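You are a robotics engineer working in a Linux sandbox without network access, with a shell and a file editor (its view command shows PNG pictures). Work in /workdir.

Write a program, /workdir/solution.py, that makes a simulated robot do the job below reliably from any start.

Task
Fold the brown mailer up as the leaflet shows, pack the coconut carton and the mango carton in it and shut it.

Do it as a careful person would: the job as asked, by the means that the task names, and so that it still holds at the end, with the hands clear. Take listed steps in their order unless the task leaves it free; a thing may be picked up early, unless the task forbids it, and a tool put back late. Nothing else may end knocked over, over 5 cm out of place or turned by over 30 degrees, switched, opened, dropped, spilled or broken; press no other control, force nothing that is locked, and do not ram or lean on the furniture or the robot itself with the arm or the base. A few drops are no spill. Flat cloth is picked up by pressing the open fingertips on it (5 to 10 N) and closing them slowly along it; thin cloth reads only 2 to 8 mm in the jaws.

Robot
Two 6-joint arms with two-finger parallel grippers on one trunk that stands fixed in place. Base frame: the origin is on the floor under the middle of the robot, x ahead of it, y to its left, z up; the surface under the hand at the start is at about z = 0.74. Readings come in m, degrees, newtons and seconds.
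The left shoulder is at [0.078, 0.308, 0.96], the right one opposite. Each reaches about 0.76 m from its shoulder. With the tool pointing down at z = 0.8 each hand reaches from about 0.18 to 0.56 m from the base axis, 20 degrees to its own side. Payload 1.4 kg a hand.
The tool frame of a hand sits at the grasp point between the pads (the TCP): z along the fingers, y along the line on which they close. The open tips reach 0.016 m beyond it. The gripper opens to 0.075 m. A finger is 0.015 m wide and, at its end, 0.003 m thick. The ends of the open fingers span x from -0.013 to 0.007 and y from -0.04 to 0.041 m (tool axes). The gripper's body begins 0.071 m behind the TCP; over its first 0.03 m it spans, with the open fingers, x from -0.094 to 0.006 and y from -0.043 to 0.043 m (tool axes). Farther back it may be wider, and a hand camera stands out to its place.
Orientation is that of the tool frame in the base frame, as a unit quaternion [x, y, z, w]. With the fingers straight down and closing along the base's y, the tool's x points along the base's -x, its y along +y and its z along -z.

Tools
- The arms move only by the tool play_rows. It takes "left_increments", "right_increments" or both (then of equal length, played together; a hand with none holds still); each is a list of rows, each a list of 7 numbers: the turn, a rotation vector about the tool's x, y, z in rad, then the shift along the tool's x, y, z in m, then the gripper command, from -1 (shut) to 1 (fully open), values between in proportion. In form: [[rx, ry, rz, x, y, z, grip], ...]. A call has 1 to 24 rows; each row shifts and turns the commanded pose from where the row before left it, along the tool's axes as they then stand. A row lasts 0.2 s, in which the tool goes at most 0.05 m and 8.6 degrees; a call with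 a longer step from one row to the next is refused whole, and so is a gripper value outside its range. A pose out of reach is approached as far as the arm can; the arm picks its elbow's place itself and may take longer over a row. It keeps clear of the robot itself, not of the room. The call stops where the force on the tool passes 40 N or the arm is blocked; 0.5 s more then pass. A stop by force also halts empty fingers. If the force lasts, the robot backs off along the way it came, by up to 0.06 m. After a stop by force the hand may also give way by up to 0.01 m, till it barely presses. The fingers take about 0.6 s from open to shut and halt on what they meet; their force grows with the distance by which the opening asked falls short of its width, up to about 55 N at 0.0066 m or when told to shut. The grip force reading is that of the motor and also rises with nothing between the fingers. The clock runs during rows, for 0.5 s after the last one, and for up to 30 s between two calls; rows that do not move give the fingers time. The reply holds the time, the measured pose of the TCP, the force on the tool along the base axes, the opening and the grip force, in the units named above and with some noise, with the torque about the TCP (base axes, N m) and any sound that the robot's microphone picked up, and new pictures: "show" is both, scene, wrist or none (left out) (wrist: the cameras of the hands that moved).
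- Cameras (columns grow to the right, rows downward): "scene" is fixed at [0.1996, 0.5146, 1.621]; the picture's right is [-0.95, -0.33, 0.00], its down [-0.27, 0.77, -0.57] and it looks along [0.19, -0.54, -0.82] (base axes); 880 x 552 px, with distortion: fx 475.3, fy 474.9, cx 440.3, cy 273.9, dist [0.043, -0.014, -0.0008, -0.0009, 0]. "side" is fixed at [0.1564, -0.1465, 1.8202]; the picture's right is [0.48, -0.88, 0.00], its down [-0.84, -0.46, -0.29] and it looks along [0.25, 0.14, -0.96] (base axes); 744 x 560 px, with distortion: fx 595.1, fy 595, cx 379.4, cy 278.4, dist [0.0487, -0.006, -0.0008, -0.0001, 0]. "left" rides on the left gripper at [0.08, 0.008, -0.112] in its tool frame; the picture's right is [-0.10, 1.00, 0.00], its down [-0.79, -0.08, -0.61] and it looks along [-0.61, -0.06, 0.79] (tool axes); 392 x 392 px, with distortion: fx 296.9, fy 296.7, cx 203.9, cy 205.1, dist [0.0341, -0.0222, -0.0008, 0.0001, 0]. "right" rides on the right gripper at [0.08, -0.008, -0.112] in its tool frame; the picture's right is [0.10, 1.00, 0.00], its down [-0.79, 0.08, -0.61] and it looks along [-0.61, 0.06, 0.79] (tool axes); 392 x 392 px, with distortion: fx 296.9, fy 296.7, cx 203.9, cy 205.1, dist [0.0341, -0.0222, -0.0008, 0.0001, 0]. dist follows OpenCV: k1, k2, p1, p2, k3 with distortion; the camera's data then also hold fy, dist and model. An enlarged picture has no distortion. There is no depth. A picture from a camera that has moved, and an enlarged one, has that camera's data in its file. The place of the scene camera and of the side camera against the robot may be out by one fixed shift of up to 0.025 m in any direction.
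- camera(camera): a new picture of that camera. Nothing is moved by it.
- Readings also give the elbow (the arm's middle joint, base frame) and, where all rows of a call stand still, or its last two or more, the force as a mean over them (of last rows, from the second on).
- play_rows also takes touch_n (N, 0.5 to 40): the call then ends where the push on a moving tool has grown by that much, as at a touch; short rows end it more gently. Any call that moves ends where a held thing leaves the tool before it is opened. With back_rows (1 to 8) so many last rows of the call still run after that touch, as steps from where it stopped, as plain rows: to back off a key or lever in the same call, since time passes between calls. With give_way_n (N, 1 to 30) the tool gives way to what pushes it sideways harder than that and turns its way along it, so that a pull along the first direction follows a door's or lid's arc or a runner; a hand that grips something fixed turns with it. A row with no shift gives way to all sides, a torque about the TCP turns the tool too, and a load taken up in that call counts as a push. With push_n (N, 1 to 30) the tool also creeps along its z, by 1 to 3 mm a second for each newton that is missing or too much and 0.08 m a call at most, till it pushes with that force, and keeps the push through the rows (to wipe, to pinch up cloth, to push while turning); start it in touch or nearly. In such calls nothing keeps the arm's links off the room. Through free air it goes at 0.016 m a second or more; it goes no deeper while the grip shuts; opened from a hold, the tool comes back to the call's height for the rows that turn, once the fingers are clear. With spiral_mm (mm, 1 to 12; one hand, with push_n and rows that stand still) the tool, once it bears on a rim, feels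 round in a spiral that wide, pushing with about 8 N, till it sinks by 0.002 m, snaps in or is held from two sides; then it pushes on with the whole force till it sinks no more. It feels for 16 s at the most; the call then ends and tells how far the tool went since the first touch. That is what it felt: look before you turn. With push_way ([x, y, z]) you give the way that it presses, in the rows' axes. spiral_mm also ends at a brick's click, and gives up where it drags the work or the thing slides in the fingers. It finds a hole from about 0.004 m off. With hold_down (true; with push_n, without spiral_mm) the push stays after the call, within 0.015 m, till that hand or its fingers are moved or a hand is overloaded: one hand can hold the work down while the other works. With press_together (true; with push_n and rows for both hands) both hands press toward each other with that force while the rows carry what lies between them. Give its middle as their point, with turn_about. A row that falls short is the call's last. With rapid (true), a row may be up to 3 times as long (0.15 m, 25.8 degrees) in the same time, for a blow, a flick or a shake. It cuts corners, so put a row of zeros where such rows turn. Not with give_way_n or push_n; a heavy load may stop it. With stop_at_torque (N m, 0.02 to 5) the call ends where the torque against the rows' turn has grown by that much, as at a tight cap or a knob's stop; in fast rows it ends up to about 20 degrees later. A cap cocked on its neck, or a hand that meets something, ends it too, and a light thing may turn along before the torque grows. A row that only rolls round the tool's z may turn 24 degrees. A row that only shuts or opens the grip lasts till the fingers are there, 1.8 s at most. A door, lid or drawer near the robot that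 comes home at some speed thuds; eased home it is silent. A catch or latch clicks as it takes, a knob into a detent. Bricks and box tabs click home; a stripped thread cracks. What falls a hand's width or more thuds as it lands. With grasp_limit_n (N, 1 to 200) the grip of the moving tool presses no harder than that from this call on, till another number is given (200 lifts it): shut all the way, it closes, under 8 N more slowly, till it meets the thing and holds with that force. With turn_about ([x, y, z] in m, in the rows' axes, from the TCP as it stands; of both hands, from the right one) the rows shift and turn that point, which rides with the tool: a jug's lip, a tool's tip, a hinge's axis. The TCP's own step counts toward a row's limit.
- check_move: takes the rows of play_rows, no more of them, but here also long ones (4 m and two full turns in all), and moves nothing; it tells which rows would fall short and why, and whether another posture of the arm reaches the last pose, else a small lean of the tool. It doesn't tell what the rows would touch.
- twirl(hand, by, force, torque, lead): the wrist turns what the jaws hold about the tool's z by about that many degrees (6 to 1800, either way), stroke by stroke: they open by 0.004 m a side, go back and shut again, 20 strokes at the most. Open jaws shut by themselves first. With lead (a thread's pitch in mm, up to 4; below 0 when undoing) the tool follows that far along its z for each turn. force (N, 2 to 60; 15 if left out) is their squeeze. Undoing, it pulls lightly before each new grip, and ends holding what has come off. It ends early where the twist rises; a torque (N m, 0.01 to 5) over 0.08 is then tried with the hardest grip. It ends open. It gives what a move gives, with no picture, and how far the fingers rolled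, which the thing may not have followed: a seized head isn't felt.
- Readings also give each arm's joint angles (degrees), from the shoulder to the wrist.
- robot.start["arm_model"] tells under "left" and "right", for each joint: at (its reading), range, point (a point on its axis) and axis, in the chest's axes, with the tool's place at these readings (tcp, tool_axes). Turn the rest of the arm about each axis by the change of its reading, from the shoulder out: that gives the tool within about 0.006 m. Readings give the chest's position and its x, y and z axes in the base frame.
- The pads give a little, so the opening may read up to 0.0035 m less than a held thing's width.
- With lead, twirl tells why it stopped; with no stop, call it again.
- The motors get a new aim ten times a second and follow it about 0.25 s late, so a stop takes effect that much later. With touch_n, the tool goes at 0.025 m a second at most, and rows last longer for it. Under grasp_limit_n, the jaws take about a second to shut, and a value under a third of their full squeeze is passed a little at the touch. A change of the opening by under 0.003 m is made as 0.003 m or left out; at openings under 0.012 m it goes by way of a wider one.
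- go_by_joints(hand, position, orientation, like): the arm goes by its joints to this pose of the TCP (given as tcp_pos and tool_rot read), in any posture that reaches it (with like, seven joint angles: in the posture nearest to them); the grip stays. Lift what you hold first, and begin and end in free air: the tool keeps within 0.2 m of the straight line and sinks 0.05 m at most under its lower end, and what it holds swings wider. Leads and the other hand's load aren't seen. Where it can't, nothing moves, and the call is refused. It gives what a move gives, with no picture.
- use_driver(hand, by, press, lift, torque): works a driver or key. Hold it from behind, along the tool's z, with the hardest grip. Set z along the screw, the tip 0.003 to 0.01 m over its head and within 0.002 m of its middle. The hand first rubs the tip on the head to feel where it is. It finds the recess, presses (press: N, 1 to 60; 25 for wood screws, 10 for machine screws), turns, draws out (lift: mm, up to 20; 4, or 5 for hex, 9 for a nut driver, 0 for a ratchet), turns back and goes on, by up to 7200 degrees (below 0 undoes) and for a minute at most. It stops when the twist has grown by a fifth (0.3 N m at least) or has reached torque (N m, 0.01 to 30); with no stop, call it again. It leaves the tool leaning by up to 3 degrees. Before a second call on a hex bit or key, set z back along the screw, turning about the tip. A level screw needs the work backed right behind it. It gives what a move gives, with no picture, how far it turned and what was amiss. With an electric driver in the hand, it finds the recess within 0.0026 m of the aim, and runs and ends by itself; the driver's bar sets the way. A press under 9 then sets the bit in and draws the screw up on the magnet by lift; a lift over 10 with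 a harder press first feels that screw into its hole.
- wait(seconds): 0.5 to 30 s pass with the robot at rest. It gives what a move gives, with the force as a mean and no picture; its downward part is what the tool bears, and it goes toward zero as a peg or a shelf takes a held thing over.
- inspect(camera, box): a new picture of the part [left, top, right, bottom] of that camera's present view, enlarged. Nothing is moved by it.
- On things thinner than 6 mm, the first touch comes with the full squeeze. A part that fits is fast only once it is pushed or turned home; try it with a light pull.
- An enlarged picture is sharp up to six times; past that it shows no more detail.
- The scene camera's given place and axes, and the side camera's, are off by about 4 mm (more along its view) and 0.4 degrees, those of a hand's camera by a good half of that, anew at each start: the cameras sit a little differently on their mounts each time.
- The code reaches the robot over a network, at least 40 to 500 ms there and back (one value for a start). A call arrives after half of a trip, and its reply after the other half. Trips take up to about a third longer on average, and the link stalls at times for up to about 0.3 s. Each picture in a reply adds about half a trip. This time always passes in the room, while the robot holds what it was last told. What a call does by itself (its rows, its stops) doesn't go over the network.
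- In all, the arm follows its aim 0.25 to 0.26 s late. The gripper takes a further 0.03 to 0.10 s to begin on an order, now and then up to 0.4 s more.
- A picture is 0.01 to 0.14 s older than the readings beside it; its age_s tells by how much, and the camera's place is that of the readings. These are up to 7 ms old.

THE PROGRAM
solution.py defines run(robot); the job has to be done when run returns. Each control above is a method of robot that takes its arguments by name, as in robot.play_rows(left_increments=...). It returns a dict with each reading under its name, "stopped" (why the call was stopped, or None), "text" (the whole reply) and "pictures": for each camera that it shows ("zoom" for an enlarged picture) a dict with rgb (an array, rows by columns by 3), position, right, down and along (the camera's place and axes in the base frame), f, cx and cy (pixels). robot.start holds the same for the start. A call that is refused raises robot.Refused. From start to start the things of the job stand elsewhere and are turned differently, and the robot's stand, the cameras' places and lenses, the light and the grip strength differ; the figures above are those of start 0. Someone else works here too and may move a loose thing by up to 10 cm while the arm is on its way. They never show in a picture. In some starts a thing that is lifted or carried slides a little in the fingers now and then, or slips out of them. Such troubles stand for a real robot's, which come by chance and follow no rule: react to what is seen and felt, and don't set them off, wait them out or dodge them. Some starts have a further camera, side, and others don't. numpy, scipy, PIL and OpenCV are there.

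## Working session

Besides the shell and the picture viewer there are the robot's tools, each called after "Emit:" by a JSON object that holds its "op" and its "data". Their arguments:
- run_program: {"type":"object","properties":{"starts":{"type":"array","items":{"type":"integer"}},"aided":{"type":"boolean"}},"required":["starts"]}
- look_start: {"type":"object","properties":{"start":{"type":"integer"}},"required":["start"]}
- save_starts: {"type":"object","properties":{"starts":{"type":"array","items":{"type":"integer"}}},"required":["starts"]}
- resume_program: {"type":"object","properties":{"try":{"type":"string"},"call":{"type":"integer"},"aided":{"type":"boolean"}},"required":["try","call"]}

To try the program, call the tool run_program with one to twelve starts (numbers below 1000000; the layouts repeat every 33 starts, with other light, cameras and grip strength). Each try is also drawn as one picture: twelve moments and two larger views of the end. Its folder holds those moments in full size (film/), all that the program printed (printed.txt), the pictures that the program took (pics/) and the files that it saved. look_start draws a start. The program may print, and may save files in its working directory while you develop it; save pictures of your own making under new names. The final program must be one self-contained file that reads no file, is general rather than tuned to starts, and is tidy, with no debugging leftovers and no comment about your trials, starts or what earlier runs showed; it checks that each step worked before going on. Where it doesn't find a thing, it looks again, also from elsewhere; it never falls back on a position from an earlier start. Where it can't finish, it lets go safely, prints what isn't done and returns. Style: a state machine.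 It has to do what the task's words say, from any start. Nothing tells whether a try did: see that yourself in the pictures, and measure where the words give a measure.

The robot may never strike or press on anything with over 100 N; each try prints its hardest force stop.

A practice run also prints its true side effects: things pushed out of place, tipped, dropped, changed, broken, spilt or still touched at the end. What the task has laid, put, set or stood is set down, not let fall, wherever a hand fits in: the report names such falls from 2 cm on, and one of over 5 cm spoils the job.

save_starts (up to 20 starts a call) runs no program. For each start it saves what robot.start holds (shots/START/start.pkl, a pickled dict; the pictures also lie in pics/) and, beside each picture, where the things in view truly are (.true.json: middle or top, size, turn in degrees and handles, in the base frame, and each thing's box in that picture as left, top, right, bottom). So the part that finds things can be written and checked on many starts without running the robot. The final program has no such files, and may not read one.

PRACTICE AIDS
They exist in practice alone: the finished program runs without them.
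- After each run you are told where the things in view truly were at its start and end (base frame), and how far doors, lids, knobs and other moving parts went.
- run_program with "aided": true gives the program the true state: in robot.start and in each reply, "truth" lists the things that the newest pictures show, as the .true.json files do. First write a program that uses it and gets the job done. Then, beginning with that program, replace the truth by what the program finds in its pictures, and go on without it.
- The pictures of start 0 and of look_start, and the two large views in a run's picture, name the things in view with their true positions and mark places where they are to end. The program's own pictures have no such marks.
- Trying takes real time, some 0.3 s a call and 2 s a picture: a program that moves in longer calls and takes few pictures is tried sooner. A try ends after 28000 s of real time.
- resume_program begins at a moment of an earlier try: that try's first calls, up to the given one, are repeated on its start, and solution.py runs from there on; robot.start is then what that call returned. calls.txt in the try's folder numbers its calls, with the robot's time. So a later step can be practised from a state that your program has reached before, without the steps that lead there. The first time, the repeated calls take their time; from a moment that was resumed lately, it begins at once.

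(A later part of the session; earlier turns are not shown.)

```bash
cd /workdir; cat src/c_fold.py src/d_bench.py
```

```text
# ---------------------------------------------------------------- the mailer's creases

HINGE_Z = CARD / 2
WALL_V, WALL = 56.5, 63.5           # creases of the front and back wall; their height
EAR_U, EAR = 89.5, 53.0             # creases of the ears; their length
SIDE_U, SIDE = 93.2, 63.1           # creases of the outer side walls; their height
RIM, INNER = 6.7, 62.0              # width of a side wall's top; height of the inner wall
LID, TUCK = 109.7, 58.0             # lengths of the lid and its tuck flap
WING_U, WING = 82.0, 54.0           # creases of the lid's wings; their width
RIGHT, BACK = np.eye(3)[:2]


class Crease:
    """A fold line: a point on it, the way its flap lies at 0 degrees, and the way it rises."""

    def __init__(self, point, out, rise):
        self.point, self.out, self.rise = (np.array(each, float) for each in (point, out, rise))

    def along(self, angle):
        return self.out * cosd(angle) + self.rise * sind(angle)

    def at(self, radius, angle, behind=0.0):
        """A point so far out on the flap, and so far behind its middle plane."""
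        return self.point + radius * self.along(angle) - behind * self.along(angle + 90)

    def beside(self, angle, radius, u):
        """The crease of a flap on this one's side edge."""
        return Crease([u, *self.at(radius, angle)[1:]], RIGHT, self.along(angle + 90))

    def astride(self, angle, camera):
        """Tool axes that point down this flap, with the camera toward one end of the crease."""
        z, x = -self.along(angle), np.cross(self.out, self.rise)
        x = x * np.sign(x @ camera)
        return np.stack([x, np.cross(z, x), z], axis=1)


FRONT_WALL = Crease([0, -WALL_V, HINGE_Z], -BACK, UP)
BACK_WALL = Crease([0, WALL_V, HINGE_Z], BACK, UP)
OUTER_WALL = Crease([SIDE_U, 0, HINGE_Z], RIGHT, UP)
LID_HINGE = Crease(BACK_WALL.at(62.9, 90), UP, -BACK)


def inner_wall(outer, rim, v):
    """The inner wall's crease, with the outer wall at one angle and its top at another to it."""
    point = OUTER_WALL.at(SIDE, outer) + RIM * OUTER_WALL.along(outer + rim)
    return Crease(point + v * BACK, RIGHT, UP)


def tuck_flap(lid, u):
    """The tuck flap's crease, with the lid so far from upright."""
    return Crease(LID_HINGE.at(LID, lid) + u * RIGHT, UP, -BACK)


def arc(first, last, step=8.0):
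    return np.linspace(first, last, int(abs(last - first) / step) + 2)


class Hand:
    """An arm in the mailer's frame, mirrored so that u grows toward that arm's own side."""

    def __init__(self, arm, box):
        self.arm, self.box = arm, box
        self.mirror = np.array([arm.side, 1.0, 1.0])

    def vector(self, direction):
        return self.box.axes @ (self.mirror * direction)

    def pose(self, point, axes, opening=0.0, finger=None, force=None):
        """The pose with the fingertips at a point; with finger, only the one on that side."""
        x, z = self.vector(axes[:, 0]), self.vector(axes[:, 2])
        y = np.cross(z, x)
        tip = self.box.world(self.mirror * point)
        if finger is not None:
            tip = tip - y * np.sign(y @ self.vector(finger)) * opening / 2
        pose = self.arm.clear_of_slab(Pose(tip, np.stack([x, y, z], axis=1), opening))
        return pose if force is None else self.arm.exerting(pose, self.vector(force))

    def place(self, finger=None):
        """Where the fingertips are; with finger, only the one on that side."""
        tip, axes = self.arm.pose()[:2]
        if finger is not None:
            tip = tip + axes[:, 1] * np.sign(axes[:, 1] @ self.vector(finger)) * self.arm.gap() / 2
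        return self.mirror * self.box.local(tip)

    def axes(self):
        x, _, z = (self.mirror[:, None] * (self.box.axes.T @ self.arm.target().axes)).T
        return np.stack([x, np.cross(z, x), z], axis=1)

    def go(self, point, axes, opening=0.0, finger=None, step=30.0, rest=0):
        return self.arm.swing(self.pose(point, axes, opening, finger), step, rest)

    def arrive(self, way, within=1.5):
        """Goes to the first pose in free air, then exactly to the last."""
        self.arm.swing(way[0])
        self.arm.learn()
        self.arm.follow(way[1:], step=20, rest=1)
        self.arm.settle(within)

    def come_down(self, point, axes, opening=0.0, finger=None, over=95.0):
        self.arrive([self.pose([*point[:2], z], axes, opening, finger) for z in (max(over, point[2]), point[2])])

    def rise(self, to=100.0):
        self.arm.shift(UP * max(0.0, to - self.place()[2]))

    def feel(self, point, axes, opening=0.0, finger=None):
        """Sets a fingertip down on what lies flat at a point; tells at what height that is."""
        self.go(np.array(point) - 5 * UP, axes, opening, finger, step=4, rest=2)
        return self.place(finger)[2]

    def press(self, u, v, axes, force=23.0):
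        """Holds the mailer's floor down with the closed fingertips."""
        self.come_down([u, v, 14], axes)
        level = self.feel([u, v, CARD], axes)
        self.arm.follow([self.pose([u, v, level], axes, force=-0.8 * force * UP)], step=4)
        self.arm.hold_down(force)

    def peel(self, crease, length, axes, push, height, opening=32.0):
        """Bends a flap up off the table by the friction of one finger's pad, pressed against its edge."""
        self.come_down(crease.at(length + 6, 0, -10), axes, opening, crease.out, over=40)
        level = self.feel(crease.at(length + 6, 0, HINGE_Z), axes, opening, crease.out) - HINGE_Z - 1.5
        way = [(length + 3, 0), (length - 15, 0)]
        way += [(np.sqrt(length ** 2 - lift ** 2) - push, lift) for lift in (1, 3, 5, 7, *np.arange(9, height + 1, 3))]
        self.arm.follow([self.pose(crease.at(radius, 0, -level - lift), axes, opening, crease.out)
                         for radius, lift in way], step=4, rest=4)

    def scoop(self, crease, length, angle, camera, opening=32.0):
        """Gets one finger under a flap that stands a little open, and swings it up between the jaws."""
        axes = crease.astride(min(angle, 52), camera)
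        self.go(crease.at(length + 14, 0, -18), self.axes(), opening, crease.out, step=12)
        self.come_down(crease.at(length + 8, 0, -10), axes, opening, crease.out, over=12)
        level = self.feel(crease.at(length + 8, 0, 0), axes, opening, crease.out) - HINGE_Z
        way = [self.pose(crease.at(radius, 0, -level - lift), axes, opening, crease.out)
               for radius, lift in ((length + 4, 1.5), (length - 12, 1.5))]
        way += [self.pose(crease.at(length - 14, a, 1), crease.astride(max(a, 52), camera), opening, crease.out)
                for a in arc(10, angle)]
        self.arm.follow(way, step=6)


# ---------------------------------------------------------------- the work place

# Places (u, v, z) and attitudes from which each hand's camera looks at the flat blank.
HIGH_LOOKS = ((110, 0, 150, 270, 0, 0), (60, -70, 110, 0, 12, 270), (130, 0, 110, 315, 30, 330), (20, 10, 120, 280, 0, 0))
LOW_LOOKS = ((110, 0, 130, 270, 0, 0), (30, -110, 70, 0, 12, 270), (40, -10, 70, 0, 15, 270), (100, -50, 60, 0, 45, 0),
             (130, 85, 60, 270, 12, 0), (90, 30, 70, 270, 40, 275), (215, 0, 60, 270, 12, 0), (130, 0, 80, 270, 60, 345),
             (80, 0, 70, 270, 25, 270), (20, 30, 80, 315, 0, 0))
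HUB = np.array([0.0, 50.0, 0.0])    # middle of the smallest circle round the blank
# Spots, clear of edges and creases, by which a fingertip can slide the blank.
DRAG_SPOTS = np.array([(side * u, v, 0) for side in (1, -1) for u, v in (
    (196, 24), (196, -24), (125, 30), (125, -30), (114, 88), (114, -88), (106, 182), (45, 256), (55, 200), (55, 148),
    (55, 88), (55, 0), (55, -88))], float)
# Ways to take a carton: lean of the hand along it, tilt across it, skew against it.
PLAIN_GRASPS = [(lean, 0, 0) for lean in (0, 12, 24, 36)]
ANY_GRASPS = [(lean, tilt, skew) for lean in (0, 12, 24, 34, 42, -12, -24) for tilt in (0, 7, -7, 14, -14)
              for skew in (0, 15, -15, 28, -28)]


def grasp_axes(camera, lean, tilt):
    return spin(heading(camera), tilt) @ attitude(camera, lean, camera)


def drag_pose(arm, tip):
    """The closed fingertips at a point; a hand that leant any further would jam when it is pushed along."""
    x, y, _ = shoulder_of(arm.side) - tip
    return Pose(tip, attitude(180, np.interp(np.hypot(x, y), (420, 470), (0, 7)), np.degrees(np.arctan2(y, x))))


def distance(points, others):
    return cKDTree(others[:, :2]).query(points[:, :2])[0].min()


class Bench:
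    """The robot and what it knows of the table: finds things, and lays them out for the work."""

    def __init__(self, robot):
        self.link = Link(robot)
        self.arms = [Arm(self.link, "left"), Arm(self.link, "right")]
        self.scene = self.table = self.box = self.station = None
        self.angles, self.cartons = {}, {}

    def hands(self, side=1):
        """The hand of that side, and the other."""
        left, right = (Hand(arm, self.box) for arm in self.arms)
        return (right, left) if side > 0 else (left, right)

    def aside(self, arm, azimuth=100.0):
        """Swings an arm out to its side, where it hides nothing."""
        out = -arm.side * azimuth
        pose = Pose(shoulder_of(arm.side) + 260 * heading(out), attitude(out + 180), OPEN)
        if np.linalg.norm(arm.target().tip - pose.tip) > 30:
            self.lift(arm)
            arm.swing(pose, 45)

    def lift(self, arm, height=90.0):
        if arm.target().tip[2] < height - 10:
            arm.follow([arm.within_reach(arm.target().moved((height - arm.target().tip[2]) * UP))])

    def view(self, camera):
        view = View(self.link.call("camera", camera=camera)["pictures"][camera])
        for arm in self.arms:
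            if arm.name == camera:
                tip, axes = arm.reading()
                view.hide(tip + hand_shape(arm.gap()) @ axes.T, 9)
                view.camera = view.camera.moved(error_terms(arm.side, tip, axes) @ arm.model, tip)
        if camera == "scene" and self.scene:
            view.camera = self.scene
        for arm in self.arms:
            if arm.name != camera:
                tip, axes = arm.pose()[:2]
                view.hide_balls(arm_balls(arm.side, tip, axes))
                view.hide(tip + hand_shape(arm.gap()) @ axes.T, 8)
        return view

    def overview(self):
        for arm in self.arms:
            self.aside(arm)
        return self.view("scene")

    def spot_blank(self, view):
        """Where the scene picture shows the flat blank, and the camera's change that suits it there."""
        frame, _ = find(view, MAILER, {}, Frame(440, 0, 0), 280, 180)
        change, _, agree, seen = fit_outline(view, frame, frame.origin, np.zeros(6), SCENE_SPREAD, (8, 6, 4, 3))
        if agree < max(100, 0.7 * seen):
            raise Failed("the flat mailer isn't to be seen")
        return frame.moved(-change[3], -change[4], -np.degrees(change[2])), change[5]

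    def calibrate(self, looks):
        """Learns the errors of both arms and of the scene camera from pictures of the flat blank."""
        before, _ = self.spot_blank(self.overview())
        calibration = Calibration(self.arms, before)
        stand = Frame(np.clip(before.x, 378, 430), np.clip(before.y, -70, 70), -90)
        for arm in self.arms:
            hand, taken = Hand(arm, stand), 0
            for k, (*point, camera, lean, toward) in enumerate(looks):
                pose = arm.within_reach(hand.pose(point, attitude(camera, lean, toward), OPEN))
                arm.follow([pose], rest=2) if k else arm.swing(pose, rest=2)
                taken += calibration.add(arm, self.raw_view(arm))
            self.aside(arm)
            if taken < 0.6 * len(looks):
                raise Failed(f"the {arm.name} hand's camera doesn't show the flat mailer")
        view = self.view("scene")
        after, height = self.spot_blank(view)
        if np.linalg.norm(after.origin - before.origin) > 4 or abs(wrap(after.yaw - before.yaw)) > 1:
            raise Failed("the mailer has been moved")
        self.box = calibration.frame
        change = np.r_[0, 0, np.radians(wrap(self.box.yaw - after.yaw)), self.box.origin - after.origin + height * UP]
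        change = fit_outline(view, self.box, after.origin, change, SCENE_SPREAD, (6, 4, 3))[0]
        self.scene = view.camera = view.camera.moved(change, after.origin)
        return view

    def raw_view(self, arm):
        view = View(self.link.call("camera", camera=arm.name)["pictures"][arm.name])
        tip, axes = arm.reading()
        view.hide(tip + hand_shape(arm.gap()) @ axes.T, 9)
        return view

    def spot_carton(self, name, view, around=((480, 300), (480, -300)), reach=330):
        frame, agree = max((find(view, CARTONS[name], {}, Frame(x, y, 0), reach, 90) for x, y in around),
                           key=lambda each: each[1])
        if agree > 0.66:
            self.cartons[name] = frame
        return agree > 0.66

    def look_for_carton(self, name, arm, x, y):
        """Looks at a place on the table with a hand's camera."""
        spot = np.array([x, y, 0.0])
        out = unit((spot - shoulder_of(arm.side)) * [1, 1, 0])
        self.aside(self.hands(-arm.side)[0].arm)
        self.lift(arm)
        arm.swing(arm.within_reach(Pose(spot - 70 * out + 100 * UP, attitude(np.degrees(np.arctan2(-out[1], -out[0]))), OPEN)), rest=2)
        return self.spot_carton(name, self.view(arm.name), [(x, y)], 150)

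    def seek_carton(self, name):
        places = ((arm, x, -arm.side * y) for x, y in ((440, 400), (580, 400), (560, 180), (380, 180)) for arm in self.arms)
        if not (self.spot_carton(name, self.overview()) or any(self.look_for_carton(name, *place) for place in places)):
            raise Failed(f"the {name} carton isn't to be seen")

    def survey(self):
        """Finds the things, and the place where both hands reach the mailer best and the table has room for it."""
        view = self.calibrate(HIGH_LOOKS)
        view.hide(MAILER.pieces(self.box), 6)
        for name, shape in CARTONS.items():
            if not self.spot_carton(name, view):
                self.seek_carton(name)
            view.hide(shape.pieces(self.cartons[name]), 6)
        self.table = Table(view)
        self.station = Frame(np.clip(min(max(378, self.table.near + 95), self.table.depth(0, 160) - 294), 355, 402), 0, -90)

    def grasp_of(self, carton, grasps):
        """The best of these ways to take a carton across its width: room, arm, pose, lean and tilt."""
        best = (-np.inf,)
        for lean, tilt, skew in sorted(grasps, key=lambda grasp: np.abs(grasp) @ [1, 3, 2]):
            for arm in self.arms:
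                for camera in (carton.yaw + skew, carton.yaw + skew + 180):
                    pose = Pose(carton.origin + (8 + 0.5 * abs(tilt)) * UP, grasp_axes(camera, lean, tilt), OPEN)
                    room = min(arm.room(pose), arm.room(pose.moved(45 * UP)),
                               self.table.room(pose.tip + HAND_CORNERS @ pose.axes.T), carton.y * -arm.side + 40)
                    best = max(best, (room, arm, pose, lean, tilt), key=lambda each: each[0])
            if best[0] > 10:
                break
        return best

    def take(self, name, grasps):
        """Looks at a carton from close by and grips it; tells the arm and how its hand leans and tilts."""
        carton = self.cartons[name]
        if not self.look_for_carton(name, self.hands(-np.sign(carton.y))[0].arm, carton.x, carton.y):
            self.seek_carton(name)
        room, arm, pose, lean, tilt = self.grasp_of(self.cartons[name], grasps)
        if room < 1:
            raise Failed(f"the {name} carton is out of reach")
        self.aside(self.hands(-arm.side)[0].arm)
        arm.swing(pose.moved(45 * UP), 25)
        arm.learn()
        arm.follow([pose.moved(22 * UP)], step=15, rest=1)
        arm.settle(2.0)
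        arm.follow([pose], step=8, rest=1)
        arm.settle(3.0)
        arm.grip(0, 8, grasp_limit_n=10)
        if not 40 < arm.gap() < 53:
            raise Failed(f"the {name} carton isn't in the hand")
        return arm, lean, tilt

    def free_room(self, carton, swept):
        """How far a carton lies from the blank's way and from where the hands will work."""
        outline = CARTONS["mango"].rim(carton)
        return min(distance(outline, swept) - 20, np.linalg.norm(outline - self.station.origin, axis=1).min() - 300,
                   np.linalg.norm(outline - self.turning_place(), axis=1).min() - 265)

    def put_aside(self, name, swept):
        arm, lean, tilt = self.take(name, ANY_GRASPS)
        height = arm.target().tip[2]
        others = [CARTONS[other].rim(frame) for other, frame in self.cartons.items() if other != name]

        def pose_at(spot):
            return Pose(spot.origin + height * UP, grasp_axes(spot.yaw, lean, tilt))

        def merit(spot):
            outline = CARTONS[name].rim(spot)
            room = min(self.free_room(spot, swept), self.table.margin(outline) - 15, 2 * arm.room(pose_at(spot)),
                       *(distance(outline, other) - 50 for other in others))
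            return min(room, 25) - np.hypot(spot.x - 460, abs(spot.y) - 380) / 20

        spot = max((Frame(x, -arm.side * y, 180 + arm.side * yaw) for x in range(340, 581, 40)
                    for y in range(350, 501, 30) for yaw in (0, -30, 30)), key=merit)
        arm.shift(38 * UP, step=12)
        arm.swing(pose_at(spot).moved(38 * UP), 20)
        arm.learn()
        arm.follow([pose_at(spot).moved(8 * UP)], step=12, rest=1)
        arm.settle(2.0)
        arm.follow([pose_at(spot).moved(-3 * UP)], step=4, rest=2)
        arm.grip(OPEN, grasp_limit_n=200)
        arm.shift(45 * UP, step=15)
        self.cartons[name] = spot

    def turning_place(self):
        """Where the blank's hub can be while it is turned, with all of the blank on the table if that may be."""
        hubs = [np.array([x, self.station.y, 0]) for x in range(400, 501, 5)]
        return min(hubs, key=lambda hub: abs(hub[0] - max(430, self.table.near + 215))
                   + 5 * max(0.0, 262 - self.table.room(hub[None])))

    def slide(self, goal, share, turn):
        """The frames in which the blank's hub goes a share of the way to a goal while it turns."""
        hub, frames = self.box.world(HUB), []
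        for done in np.linspace(0, 1, 13):
            yaw = self.box.yaw + done * turn
            middle = hub + (goal - hub) * share * min(1, done * (1 + abs(turn) / 70))
            frames.append(Frame(*(middle - spin(UP, yaw) @ HUB)[:2], yaw))
        return frames

    def plan_drag(self):
        """The frames of the longest next slide toward the station, and the spot for each hand that takes part."""
        turn = wrap(self.station.yaw - self.box.yaw)
        goal = self.station.world(HUB) if abs(turn) < 30 else self.turning_place()
        way = np.linalg.norm(goal - self.box.world(HUB))
        slides = [(share, part * np.clip(turn, -70, 70)) for share in (1, 0.6, 0.3) for part in (1, 0.75, 0.5, 0.25, 0)]
        for share, part in sorted(slides, key=lambda each: -each[0] * way - 2 * abs(each[1])):
            frames = self.slide(goal, share, part)
            paths = np.array([frame.world(DRAG_SPOTS) for frame in frames])
            left, right = (np.minimum(paths[..., 0] - max(self.table.near + 18, 283), 492 - np.linalg.norm(
                (paths - shoulder_of(arm.side))[..., :2], axis=-1)).min(axis=0) for arm in self.arms)
            apart = (paths[:, :, None, 1] - paths[:, None, :, 1]).min(axis=0) - 195
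            room = np.minimum(np.minimum.outer(left, right), apart)
            if room.max() > 0:
                merit = np.where(room > 0, np.minimum(room, 30) + apart / 10, 0)
                return frames, dict(zip(self.arms, DRAG_SPOTS[list(np.unravel_index(merit.argmax(), merit.shape))]))
        arm, frames = self.hands(-np.sign(self.box.world(HUB)[1]))[0].arm, self.slide(goal, 0.6, 0)
        if min(arm.room(drag_pose(arm, frame.world(HUB))) for frame in frames) < 3:
            raise Failed("the mailer is out of reach")
        return frames, {arm: HUB - 12 * BACK}

    def drag(self, frames, spots, force=10.0):
        """Slides the flat blank through the frames with each hand's fingertips pressed on a spot of it."""
        ways = {}
        for arm, spot in spots.items():
            poses = [drag_pose(arm, frame.world(spot) + CARD * UP) for frame in frames]
            arm.swing(poses[0].moved(55 * UP))
            arm.learn()
            arm.follow([poses[0].moved(20 * UP)], rest=1)
            arm.learn(5.0)
            pulls = [arm.exerting(pose, force * (0.6 * unit(pose.tip - last.tip + 1e-6) - 0.8 * UP))
                     for last, pose in zip(poses, poses[1:])]
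            ways[arm] = [arm.exerting(poses[0], -0.8 * force * UP)] * 6 + pulls + pulls[-1:] * 2
            ways[arm] += [arm.exerting(poses[-1], -0.8 * force * UP)]
        self.link.play({arm: arm.rows([way[0]._replace(strain=np.zeros(6))], 0, 3) for arm, way in ways.items()})
        steady = {arm: arm.steady for arm in ways}
        if not self.link.play({arm: arm.rows(way, 0, 1) for arm, way in ways.items()}, push_n=force):
            for arm in ways:
                arm.stay_on_line(arm.aim, arm.sent, -UP, force / STIFFNESS)
        for arm in ways:
            arm.steady = steady[arm]
        self.link.play({arm: arm.rows([arm.target().moved(50 * UP)], 0, 4) for arm in ways})

    def in_place(self):
        x, y, _ = self.box.origin - self.station.origin
        return -5 < x < 8 and abs(y) < 15 and abs(wrap(self.box.yaw - self.station.yaw)) < 3

    def lay_out(self):
        """Brings the blank to the station, with the cartons out of the way."""
        for _ in range(16):
            view = self.overview()
            self.box, _ = self.spot_blank(view)
            for name in CARTONS:
                self.spot_carton(name, view)
            frames, spots = ([self.box], None) if self.in_place() else self.plan_drag()
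            swept = np.concatenate([MAILER.rim(frame) for frame in frames])
            in_way = [name for name, carton in self.cartons.items()
                      if self.free_room(carton, swept) < 0 or self.grasp_of(carton, PLAIN_GRASPS)[0] < 6]
            if in_way:
                self.put_aside(in_way[0], swept)
            elif spots:
                self.drag(frames, spots)
            else:
                return
        raise Failed("the mailer can't be brought into place")
```

```bash
cd /workdir; cat src/e_job.py
```

```text
# ---------------------------------------------------------------- the job

ROLL_AXES, ROLL_V = attitude(270, 45, 270), 23.0    # the hand leans clear of the upright lid
JAW_ROOT = np.array([6.5, 0.0, -73.0])              # where the jaws cross, from the fingertips


class Job(Bench):
    def start_front_wall(self):
        """Peels up the right front ear and lifts the front wall by it."""
        hand, holder = self.hands(1)
        holder.press(22, 28, attitude(270, 22, 0))
        ear, axes = FRONT_WALL.beside(0, 26, EAR_U), attitude(270, 14, 0)
        hand.go(ear.at(45, 0, -100), axes, 32, step=40)
        hand.peel(ear, EAR, axes, 25, 30)

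        def pose(angle, opening, radius=26):
            ear = FRONT_WALL.beside(angle, 38, EAR_U)
            return hand.pose(ear.at(radius, 52), ear.astride(52, FRONT_WALL.along(angle)), opening)

        hand.scoop(ear, EAR, 52, -BACK)
        hand.arm.follow([pose(0, 12)], step=5)
        hand.arm.follow([pose(0, 0)], rest=3)
        hand.arm.follow([pose(angle, 0) for angle in arc(0, 36, 4)], rest=5)
        hand.arm.follow([pose(angle, 0) for angle in arc(36, 17, 6)] + [pose(17, 24)] * 2 + [pose(17, 24, 75)], step=12)
        hand.rise(70)

    def bend_front_wall(self, rest, over, dwell):
        """Pushes the front wall from its rest to an angle with one finger's pad."""
        hand, holder = self.hands(1)
        crease = Crease([24, -WALL_V, HINGE_Z], -BACK, UP)

        def pose(angle, load=1.0, clear=0.0):
            axes = spin(RIGHT, 14) @ attitude(0, 36, 0)
            tip = crease.at(WALL, angle, 1) - 10 * crease.along(76) if angle < 76 else crease.at(WALL - 10, angle, 1)
            force = 4.5 * crease.along(angle + 90) - np.interp(angle, (40, 76), (2, 0)) * crease.along(angle)
            tip[2] = max(tip[2], 5.5)
            return hand.pose(tip - clear * BACK, axes, np.interp(angle, (30, 90), (50, 30)), crease.out, load * force)

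        start = pose(rest, 0, 10)
        hand.arrive([start.moved((90 - start.tip[2]) * UP), start.moved(8 * UP)], 2.0)
        hand.arm.follow([start], step=4)
        for part in np.array_split(arc(rest, over), 5):
            hand.arm.follow([pose(angle) for angle in part], step=6)
        self.link.call("wait", seconds=dwell)
        hand.arm.follow([pose(angle, np.interp(angle, (over * 0.7, over), (0, 1))) for angle in arc(over, over * 0.5)], step=8)
        hand.arm.shift(hand.vector([25, -4, 50]))

    def flatten_front_ear(self, wall):
        """Presses the bent ear flat again, near its foot, where that leaves the wall standing."""
        hand, holder = self.hands(1)
        ear, axes = FRONT_WALL.beside(wall, 13, EAR_U), attitude(270, 14, 0)
        hand.come_down(ear.at(42, 45), axes, over=60)
        hand.go(ear.at(42, 0, 4), axes, step=5, rest=12)
        hand.rise(70)

    def turn_front_ear(self, side, wall=85.0, over=150.0):
        """Pushes the ear round near its foot, where that doesn't tip the wall, far enough that it will stay."""
        hand, holder = self.hands(side)
        ear = FRONT_WALL.beside(wall, 8, EAR_U)

        def pose(angle, load=0.0):
            axes = attitude(np.interp(angle, (30, 150), (205, 250)), 17, np.interp(angle, (0, 90, 150), (295, 355, 385)))
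            tip = ear.at(39, angle, np.interp(angle, (0, 70), (4.5, 7.5)))
            return hand.pose([*tip[:2], np.interp(angle, (60, 150), (9, 7))], axes, force=load * ear.along(angle + 90))

        hand.arrive([pose(-55).moved(70 * UP), pose(-55)], 2.0)
        for part in np.array_split(arc(-45, over), 6):
            hand.arm.follow([pose(angle, 2.2) for angle in part], step=8)
        self.link.call("wait", seconds=6)
        hand.arm.follow([pose(angle) for angle in arc(over - 10, 72, 15)], step=12)
        hand.rise(85)

    def turn_back_ear(self, side):
        """Turns the ear over like a page, far enough that it will stay upright."""
        hand, holder = self.hands(side)
        ear = BACK_WALL.beside(0, 30, EAR_U)
        hand.go(ear.at(45, 0, -100), attitude(270, 14, 0), 32, step=40)
        hand.peel(ear, EAR, attitude(270, 14, 0), 25, 30)
        hand.scoop(ear, EAR, 52, -BACK)

        def pose(angle, load):
            axes = attitude(270, np.interp(angle, (52, 85), (38, 12)), 0)
            return hand.pose(ear.at(44, angle, 1.3), axes, 32, RIGHT, load * ear.along(angle + 90))

        hand.arm.follow([pose(angle, 1.8) for angle in arc(56, 150)], step=8, rest=2)
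        self.link.call("wait", seconds=6)
        hand.arm.follow([pose(angle, 0) for angle in arc(140, 80, 15)], step=12)
        hand.rise(85)

    def bend_side(self, side, over=80.0):
        """Peels up a side strip and swings it nearly upright, so that it stays half up."""
        hand, holder = self.hands(side)
        flap, axes = inner_wall(0, 0, -5), attitude(270, 14, 0)
        hand.go(flap.at(50, 0, -100), axes, 32, step=40)
        hand.peel(flap, INNER, axes, 22, 48)
        hand.scoop(flap, INNER, 26, -BACK)

        def pose(outer, inner, load):
            flap = inner_wall(outer, inner / 3, np.interp(outer, (10, 50), (-5, -14)))
            lean = np.interp(outer + inner, (52, 100), (38, 8))
            axes = spin(RIGHT, np.interp(outer, (10, 45), (0, 28))) @ attitude(270, lean, 0)
            return hand.pose(flap.at(46, outer + inner, 1.3), axes, 32, RIGHT, load * flap.along(outer + inner + 90))

        hand.arm.stroke([pose(outer, np.interp(outer, (4, 20), (28, 35)), 1.0) for outer in arc(4, over, 6)], 5, 10)
        self.link.call("wait", seconds=6)
        hand.arm.follow([pose(outer, np.interp(outer, (40, over), (8, 30)), 0) for outer in arc(over - 6, 36, 10)], step=15)
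        hand.rise(140)

    def nudge_front_wall(self, side):
        """Pushes the front wall upright from outside, as far as its ears let it."""
        hand, holder = self.hands(side)
        crease, axes = Crease([72, -WALL_V, HINGE_Z], -BACK, UP), attitude(215, 17, 330)
        hand.come_down(crease.at(52, 62), axes, over=110)
        hand.arm.follow([hand.pose(crease.at(52, angle, 4.5), axes, force=2 * BACK) for angle in arc(70, 95)], step=5, rest=3)
        hand.arm.follow([hand.pose(crease.at(52, 72, 4.5), axes)], step=6)
        hand.rise(110)

    def back_ear_pose(self, hand, angle, lean, opening=0.0, lift=0.0, press=0.0, ear=76):
        point = BACK_WALL.beside(angle, 40, EAR_U).at(31 + lift, ear)
        axes = spin(BACK_WALL.along(angle), 90 - ear) @ attitude(270, lean, 270)
        return hand.pose(point, axes, opening, force=-press * UP)

    def turn_back_wall(self, start, end, lean):
        """The left hand takes the back wall by its ear and turns it up."""
        hand, holder = self.hands(-1)
        hand.arrive([self.back_ear_pose(hand, start, lean, 46, lift, ear=88) for lift in (55, 0)], 2.0)
        hand.arm.follow([self.back_ear_pose(hand, start, lean, opening) for opening in (14, 0)], step=4, rest=4, grasp_limit_n=200)
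        for part in np.array_split(arc(start, end, 4), 3):
            hand.arm.follow([self.back_ear_pose(hand, angle, angle - start + lean) for angle in part], step=6)

    def raise_back_wall(self):
        hand, holder = self.hands(-1)
        start = 0
        while start < 33:
            end = start + 52
            self.turn_back_wall(start, end, 2)
            self.link.call("wait", seconds=6)
            rest = 0.63 * (end - 16)
            hand.arm.follow([self.back_ear_pose(hand, angle, angle - start + 2) for angle in arc(end, rest + 3)], step=8)
            hand.arm.follow([self.back_ear_pose(hand, rest + 3, rest - start + 5, 46, ear=ear) for ear in (76, 88)])
            start = rest
        self.turn_back_wall(start, 89, start - 37)
        hand.arm.follow([self.back_ear_pose(hand, 89, 52, press=6)], step=4, rest=2)
        holder.rise(135)

    def roll_pose(self, hand, outer, inner, load=0.0, drag=0.0):
        """The hand with its inner finger's back on the inner wall, near the wall's edge."""
        flap, angle = inner_wall(outer, inner / 2, ROLL_V), outer + inner
        tip = flap.at(INNER, angle) + flap.at(-17, max(angle, 90), 3.5) - flap.point
        opening = np.interp(inner, (100, 125), (OPEN, SIDE_U + 3 - tip[0]))
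        return hand.pose(tip, ROLL_AXES, opening, -RIGHT, load * flap.along(angle + 90) - drag * UP)

    def roll_side(self, side, rest=40.0):
        """One finger carries the inner wall over the ears and down; the other meets it outside the outer wall."""
        hand, holder = self.hands(side)
        start = self.roll_pose(hand, rest - 6, 16).moved(hand.vector(10 * RIGHT))
        hand.arrive([start.moved(60 * UP), start], 3.0)
        way = [self.roll_pose(hand, outer, np.interp(outer, (rest, rest + 15, 88), (18, 35, 40)), 1.0)
               for outer in arc(rest, 88)]
        way += [self.roll_pose(hand, 90, inner, np.interp(inner, (40, 110, 130), (1.5, 2.5, 0)),
                               np.interp(inner, (110, 130), (0, 2.5))) for inner in arc(46, 165)]
        hand.arm.stroke(way, 9, 7, grasp_limit_n=25)

    def seat_side(self, side):
        """Squeezes the rolled wall so that its tabs stand over their slots, and presses its top with the jaws' root."""
        hand, holder = self.hands(side)
        arm, clicks = hand.arm, self.link.clicks

        def bear(force, opening, height=18):
            pose = hand.pose([SIDE_U - RIM / 2, ROLL_V, height], ROLL_AXES, opening)
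            arm.follow([arm.exerting(pose, force * hand.vector([0, 0.15, -1]), JAW_ROOT)], step=6, rest=2)

        for height in (18, 23, 28):
            bear(4, 16, height)
            arm.grip(0, 4, grasp_limit_n=25)
            if arm.gap() < 11.5:
                break
        else:
            raise Failed("the inner wall won't stand upright")
        arm.grip(0, 1, grasp_limit_n=8)
        told = 8.0
        for _ in range(9):
            latched = self.link.clicks >= clicks + 2
            if latched and arm.force()[2] > 21:
                break
            told += np.clip(30 - arm.force()[2], -8, 8)
            bear(told, 14 if latched else 0)
        if self.link.clicks == clicks:
            raise Failed("the tabs won't go into their slots")
        bear(told * 0.6, 14)
        arm.grip(0, 3, grasp_limit_n=25)

    def let_go_of_side(self, side):
        hand, _ = self.hands(side)
        hand.arm.follow([hand.arm.exerting(hand.arm.target(), -3 * UP, JAW_ROOT)], step=6)
        hand.arm.grip(30, grasp_limit_n=200)
        hand.arm.shift(hand.vector([0, -45, 95]), step=15)

    def pack(self, name, level):
        """Sets a carton down in the middle of the box, on what is so high there."""
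        arm, lean, tilt = self.take(name, PLAIN_GRASPS)
        hand, _ = self.hands(arm.side)
        arm.shift(100 * UP, step=15)
        axes = attitude(0, lean, 0)
        arm.swing(hand.pose([150, -25, 115], axes), 20)
        hand.arrive([hand.pose([0, -8, 110], axes), hand.pose([0, -2, level + 20], axes)])
        hand.go([0, -2, level + 4], axes, step=4, rest=2)
        arm.grip(56, grasp_limit_n=200)
        hand.go([0, -6, 110], axes, 56, step=15)
        hand.go([170, -35, 130], axes, 56)
        hand.go([260, -20, 170], attitude(0, 40, 0), 56)

    def hold_front_wall(self, side, force=16.0):
        """Grips the front wall near one end and bears down on it."""
        hand, _ = self.hands(side)
        grip = hand.pose([42, -WALL_V, 45], attitude(0, 45, 0), 34)
        hand.arrive([grip.moved(hand.vector([50, 0, 70])), grip.moved(hand.vector([24, 0, 28]))])
        hand.arm.follow([grip], step=8, rest=1)
        hand.arm.grip(0, 4, grasp_limit_n=200)
        hand.arm.follow([hand.arm.exerting(grip._replace(opening=0), -force * UP)], step=4, rest=2)

    def let_go_of_front_wall(self, side):
        hand, _ = self.hands(side)
        hand.arm.follow([hand.arm.exerting(hand.arm.target(), -4 * UP)], step=6)
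        hand.arm.grip(30)
        hand.arm.shift(hand.vector([55, -6, 70]), step=15)

    def fold_wing(self, side, lid, gap=19.0):
        """One finger pushes the wing round; the jaws then pinch it toward the lid, so that it will stay square."""
        hand, _ = self.hands(side)
        axes = attitude(0, 66, 0)

        def pose(angle, load=0.0, opening=56.0):
            wing = LID_HINGE.beside(lid + 2 * load * cosd(angle), 64, WING_U)
            return hand.pose(wing.at(38, angle, 3), axes, opening, -BACK, load * wing.along(angle + 90))

        start = pose(-24)
        hand.arrive([start.moved(hand.vector([50, 0, 25])), start], 2.0)
        hand.arm.stroke([pose(angle, 2.0) for angle in arc(-10, 115)], 3, 8)
        pinch = LID_HINGE.at(64, lid) + [46, 1.3 - gap / 2, 0]
        hand.arm.follow([hand.pose(pinch + [6, 0, 0], axes, 48), hand.pose(pinch, axes, gap)], step=4, rest=3)
        self.link.call("wait", seconds=6)
        hand.arm.follow([hand.pose(pinch + [4, -4, 0], axes, 50), pose(112), pose(85), pose(85).moved(hand.vector([60, 0, 15]))], step=8)

    def fold_tuck(self, lid, back=-28.0, over=110.0):
        """Takes the tuck flap by its corner and turns it forward, while the lid gives way backward."""
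        hand, holder = self.hands(1)

        def pose(lid, tuck, opening=0.0, back=0.0, load=0.0):
            axes = spin(RIGHT, lid + tuck) @ attitude(0, 33, 0)
            tip = tuck_flap(lid, 30).at(24, lid + tuck) - back * axes[:, 2]
            return hand.pose(tip, axes, opening, force=-load * LID_HINGE.along(lid + 90))

        hand.go([170, 10, 230], attitude(0, 40, 0), 50)
        hand.arrive([pose(lid, 0, 50, 65), pose(lid, 0, 50)], 2.0)
        hand.arm.grip(0, 4, grasp_limit_n=200)
        hand.arm.stroke([pose(lid + (back - lid) * share, over * share, load=2) for share in np.linspace(0.08, 1, 16)], 4, 8)
        self.link.call("wait", seconds=6)
        hand.arm.follow([pose(-10, 62), pose(-10, 62, 40)], step=8, rest=2)
        hand.arm.follow([pose(-10, 62, 40, 70)])

    def hold_rim(self, side, force=18.0):
        """Bears down on a side wall's top, clear of the lid's way."""
        hand, _ = self.hands(side)
        axes, spot = attitude(270, 35, 0), np.array([SIDE_U - 2, -12, SIDE + CARD])
        hand.come_down(spot + 8 * UP, axes, finger=None, over=120)
        level = hand.feel(spot, axes)
        hand.arm.follow([hand.pose([*spot[:2], level], axes, force=-0.8 * force * UP)], step=4)
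        hand.arm.hold_down(force)

    def corner_pose(self, hand, lid, tuck, radius, pitch, gape=0.0):
        """The hand astride the lid's corner: one fingertip so far out on the tuck flap, the other on the lid."""
        axes = spin(RIGHT, pitch) @ attitude(0, 16, 0)
        front, across, normal = tuck_flap(lid, 0).at(radius, lid + tuck, 2), -axes[:, 1], LID_HINGE.along(lid + 90)
        opening = (LID_HINGE.at(0, lid, 3) - front) @ normal / (across @ normal)
        force = np.interp(tuck, (76, 112), (0, 4.5)) * LID_HINGE.along(lid + tuck + 90) * (gape == 0) + 1.5 * normal
        return hand.pose(front + opening * across, axes, min(OPEN, opening + gape), BACK, force)

    def lower_lid(self, lid, tuck):
        """Draws the lid down by its corner, pinches the tuck flap in and leads it behind the front wall."""
        hand, _ = self.hands(1)
        start = self.corner_pose(hand, lid, tuck, 17, 18)._replace(strain=np.zeros(6))
        hand.arrive([start.moved(45 * UP), start.moved(10 * UP)], 2.0)
        ways = [[(angle, 76, 17, np.interp(angle, (0, 45), (18, 0))) for angle in arc(lid, 46, 4)],
                [(46, 82, radius, 0) for radius in arc(17, 44, 4)],
                [(46, angle, 44, (angle - 82) / 2.2) for angle in arc(82, 116, 4)],
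                [(angle, 116, 44, angle - 31) for angle in arc(46, 66, 3)],
                [(67, 116, 44, 34, 8), (69, 116, 44, 34, 18), (76, 116, 44, 30, 34)]]
        for way in ways:
            hand.arm.stroke([self.corner_pose(hand, *each) for each in way], 3, 4)

    def press_lid(self):
        """Presses the lid home near its front edge."""
        hand, _ = self.hands(1)
        axes = attitude(0, 16, 0)
        hand.come_down([0, -34, 100], axes, over=125)
        hand.arm.stroke([hand.pose([0, -34, height], axes, force=-2 * UP) for height in arc(92, 67, 3)], 3, 4, rest=2)
        self.link.call("wait", seconds=4)
        hand.rise(130)
```

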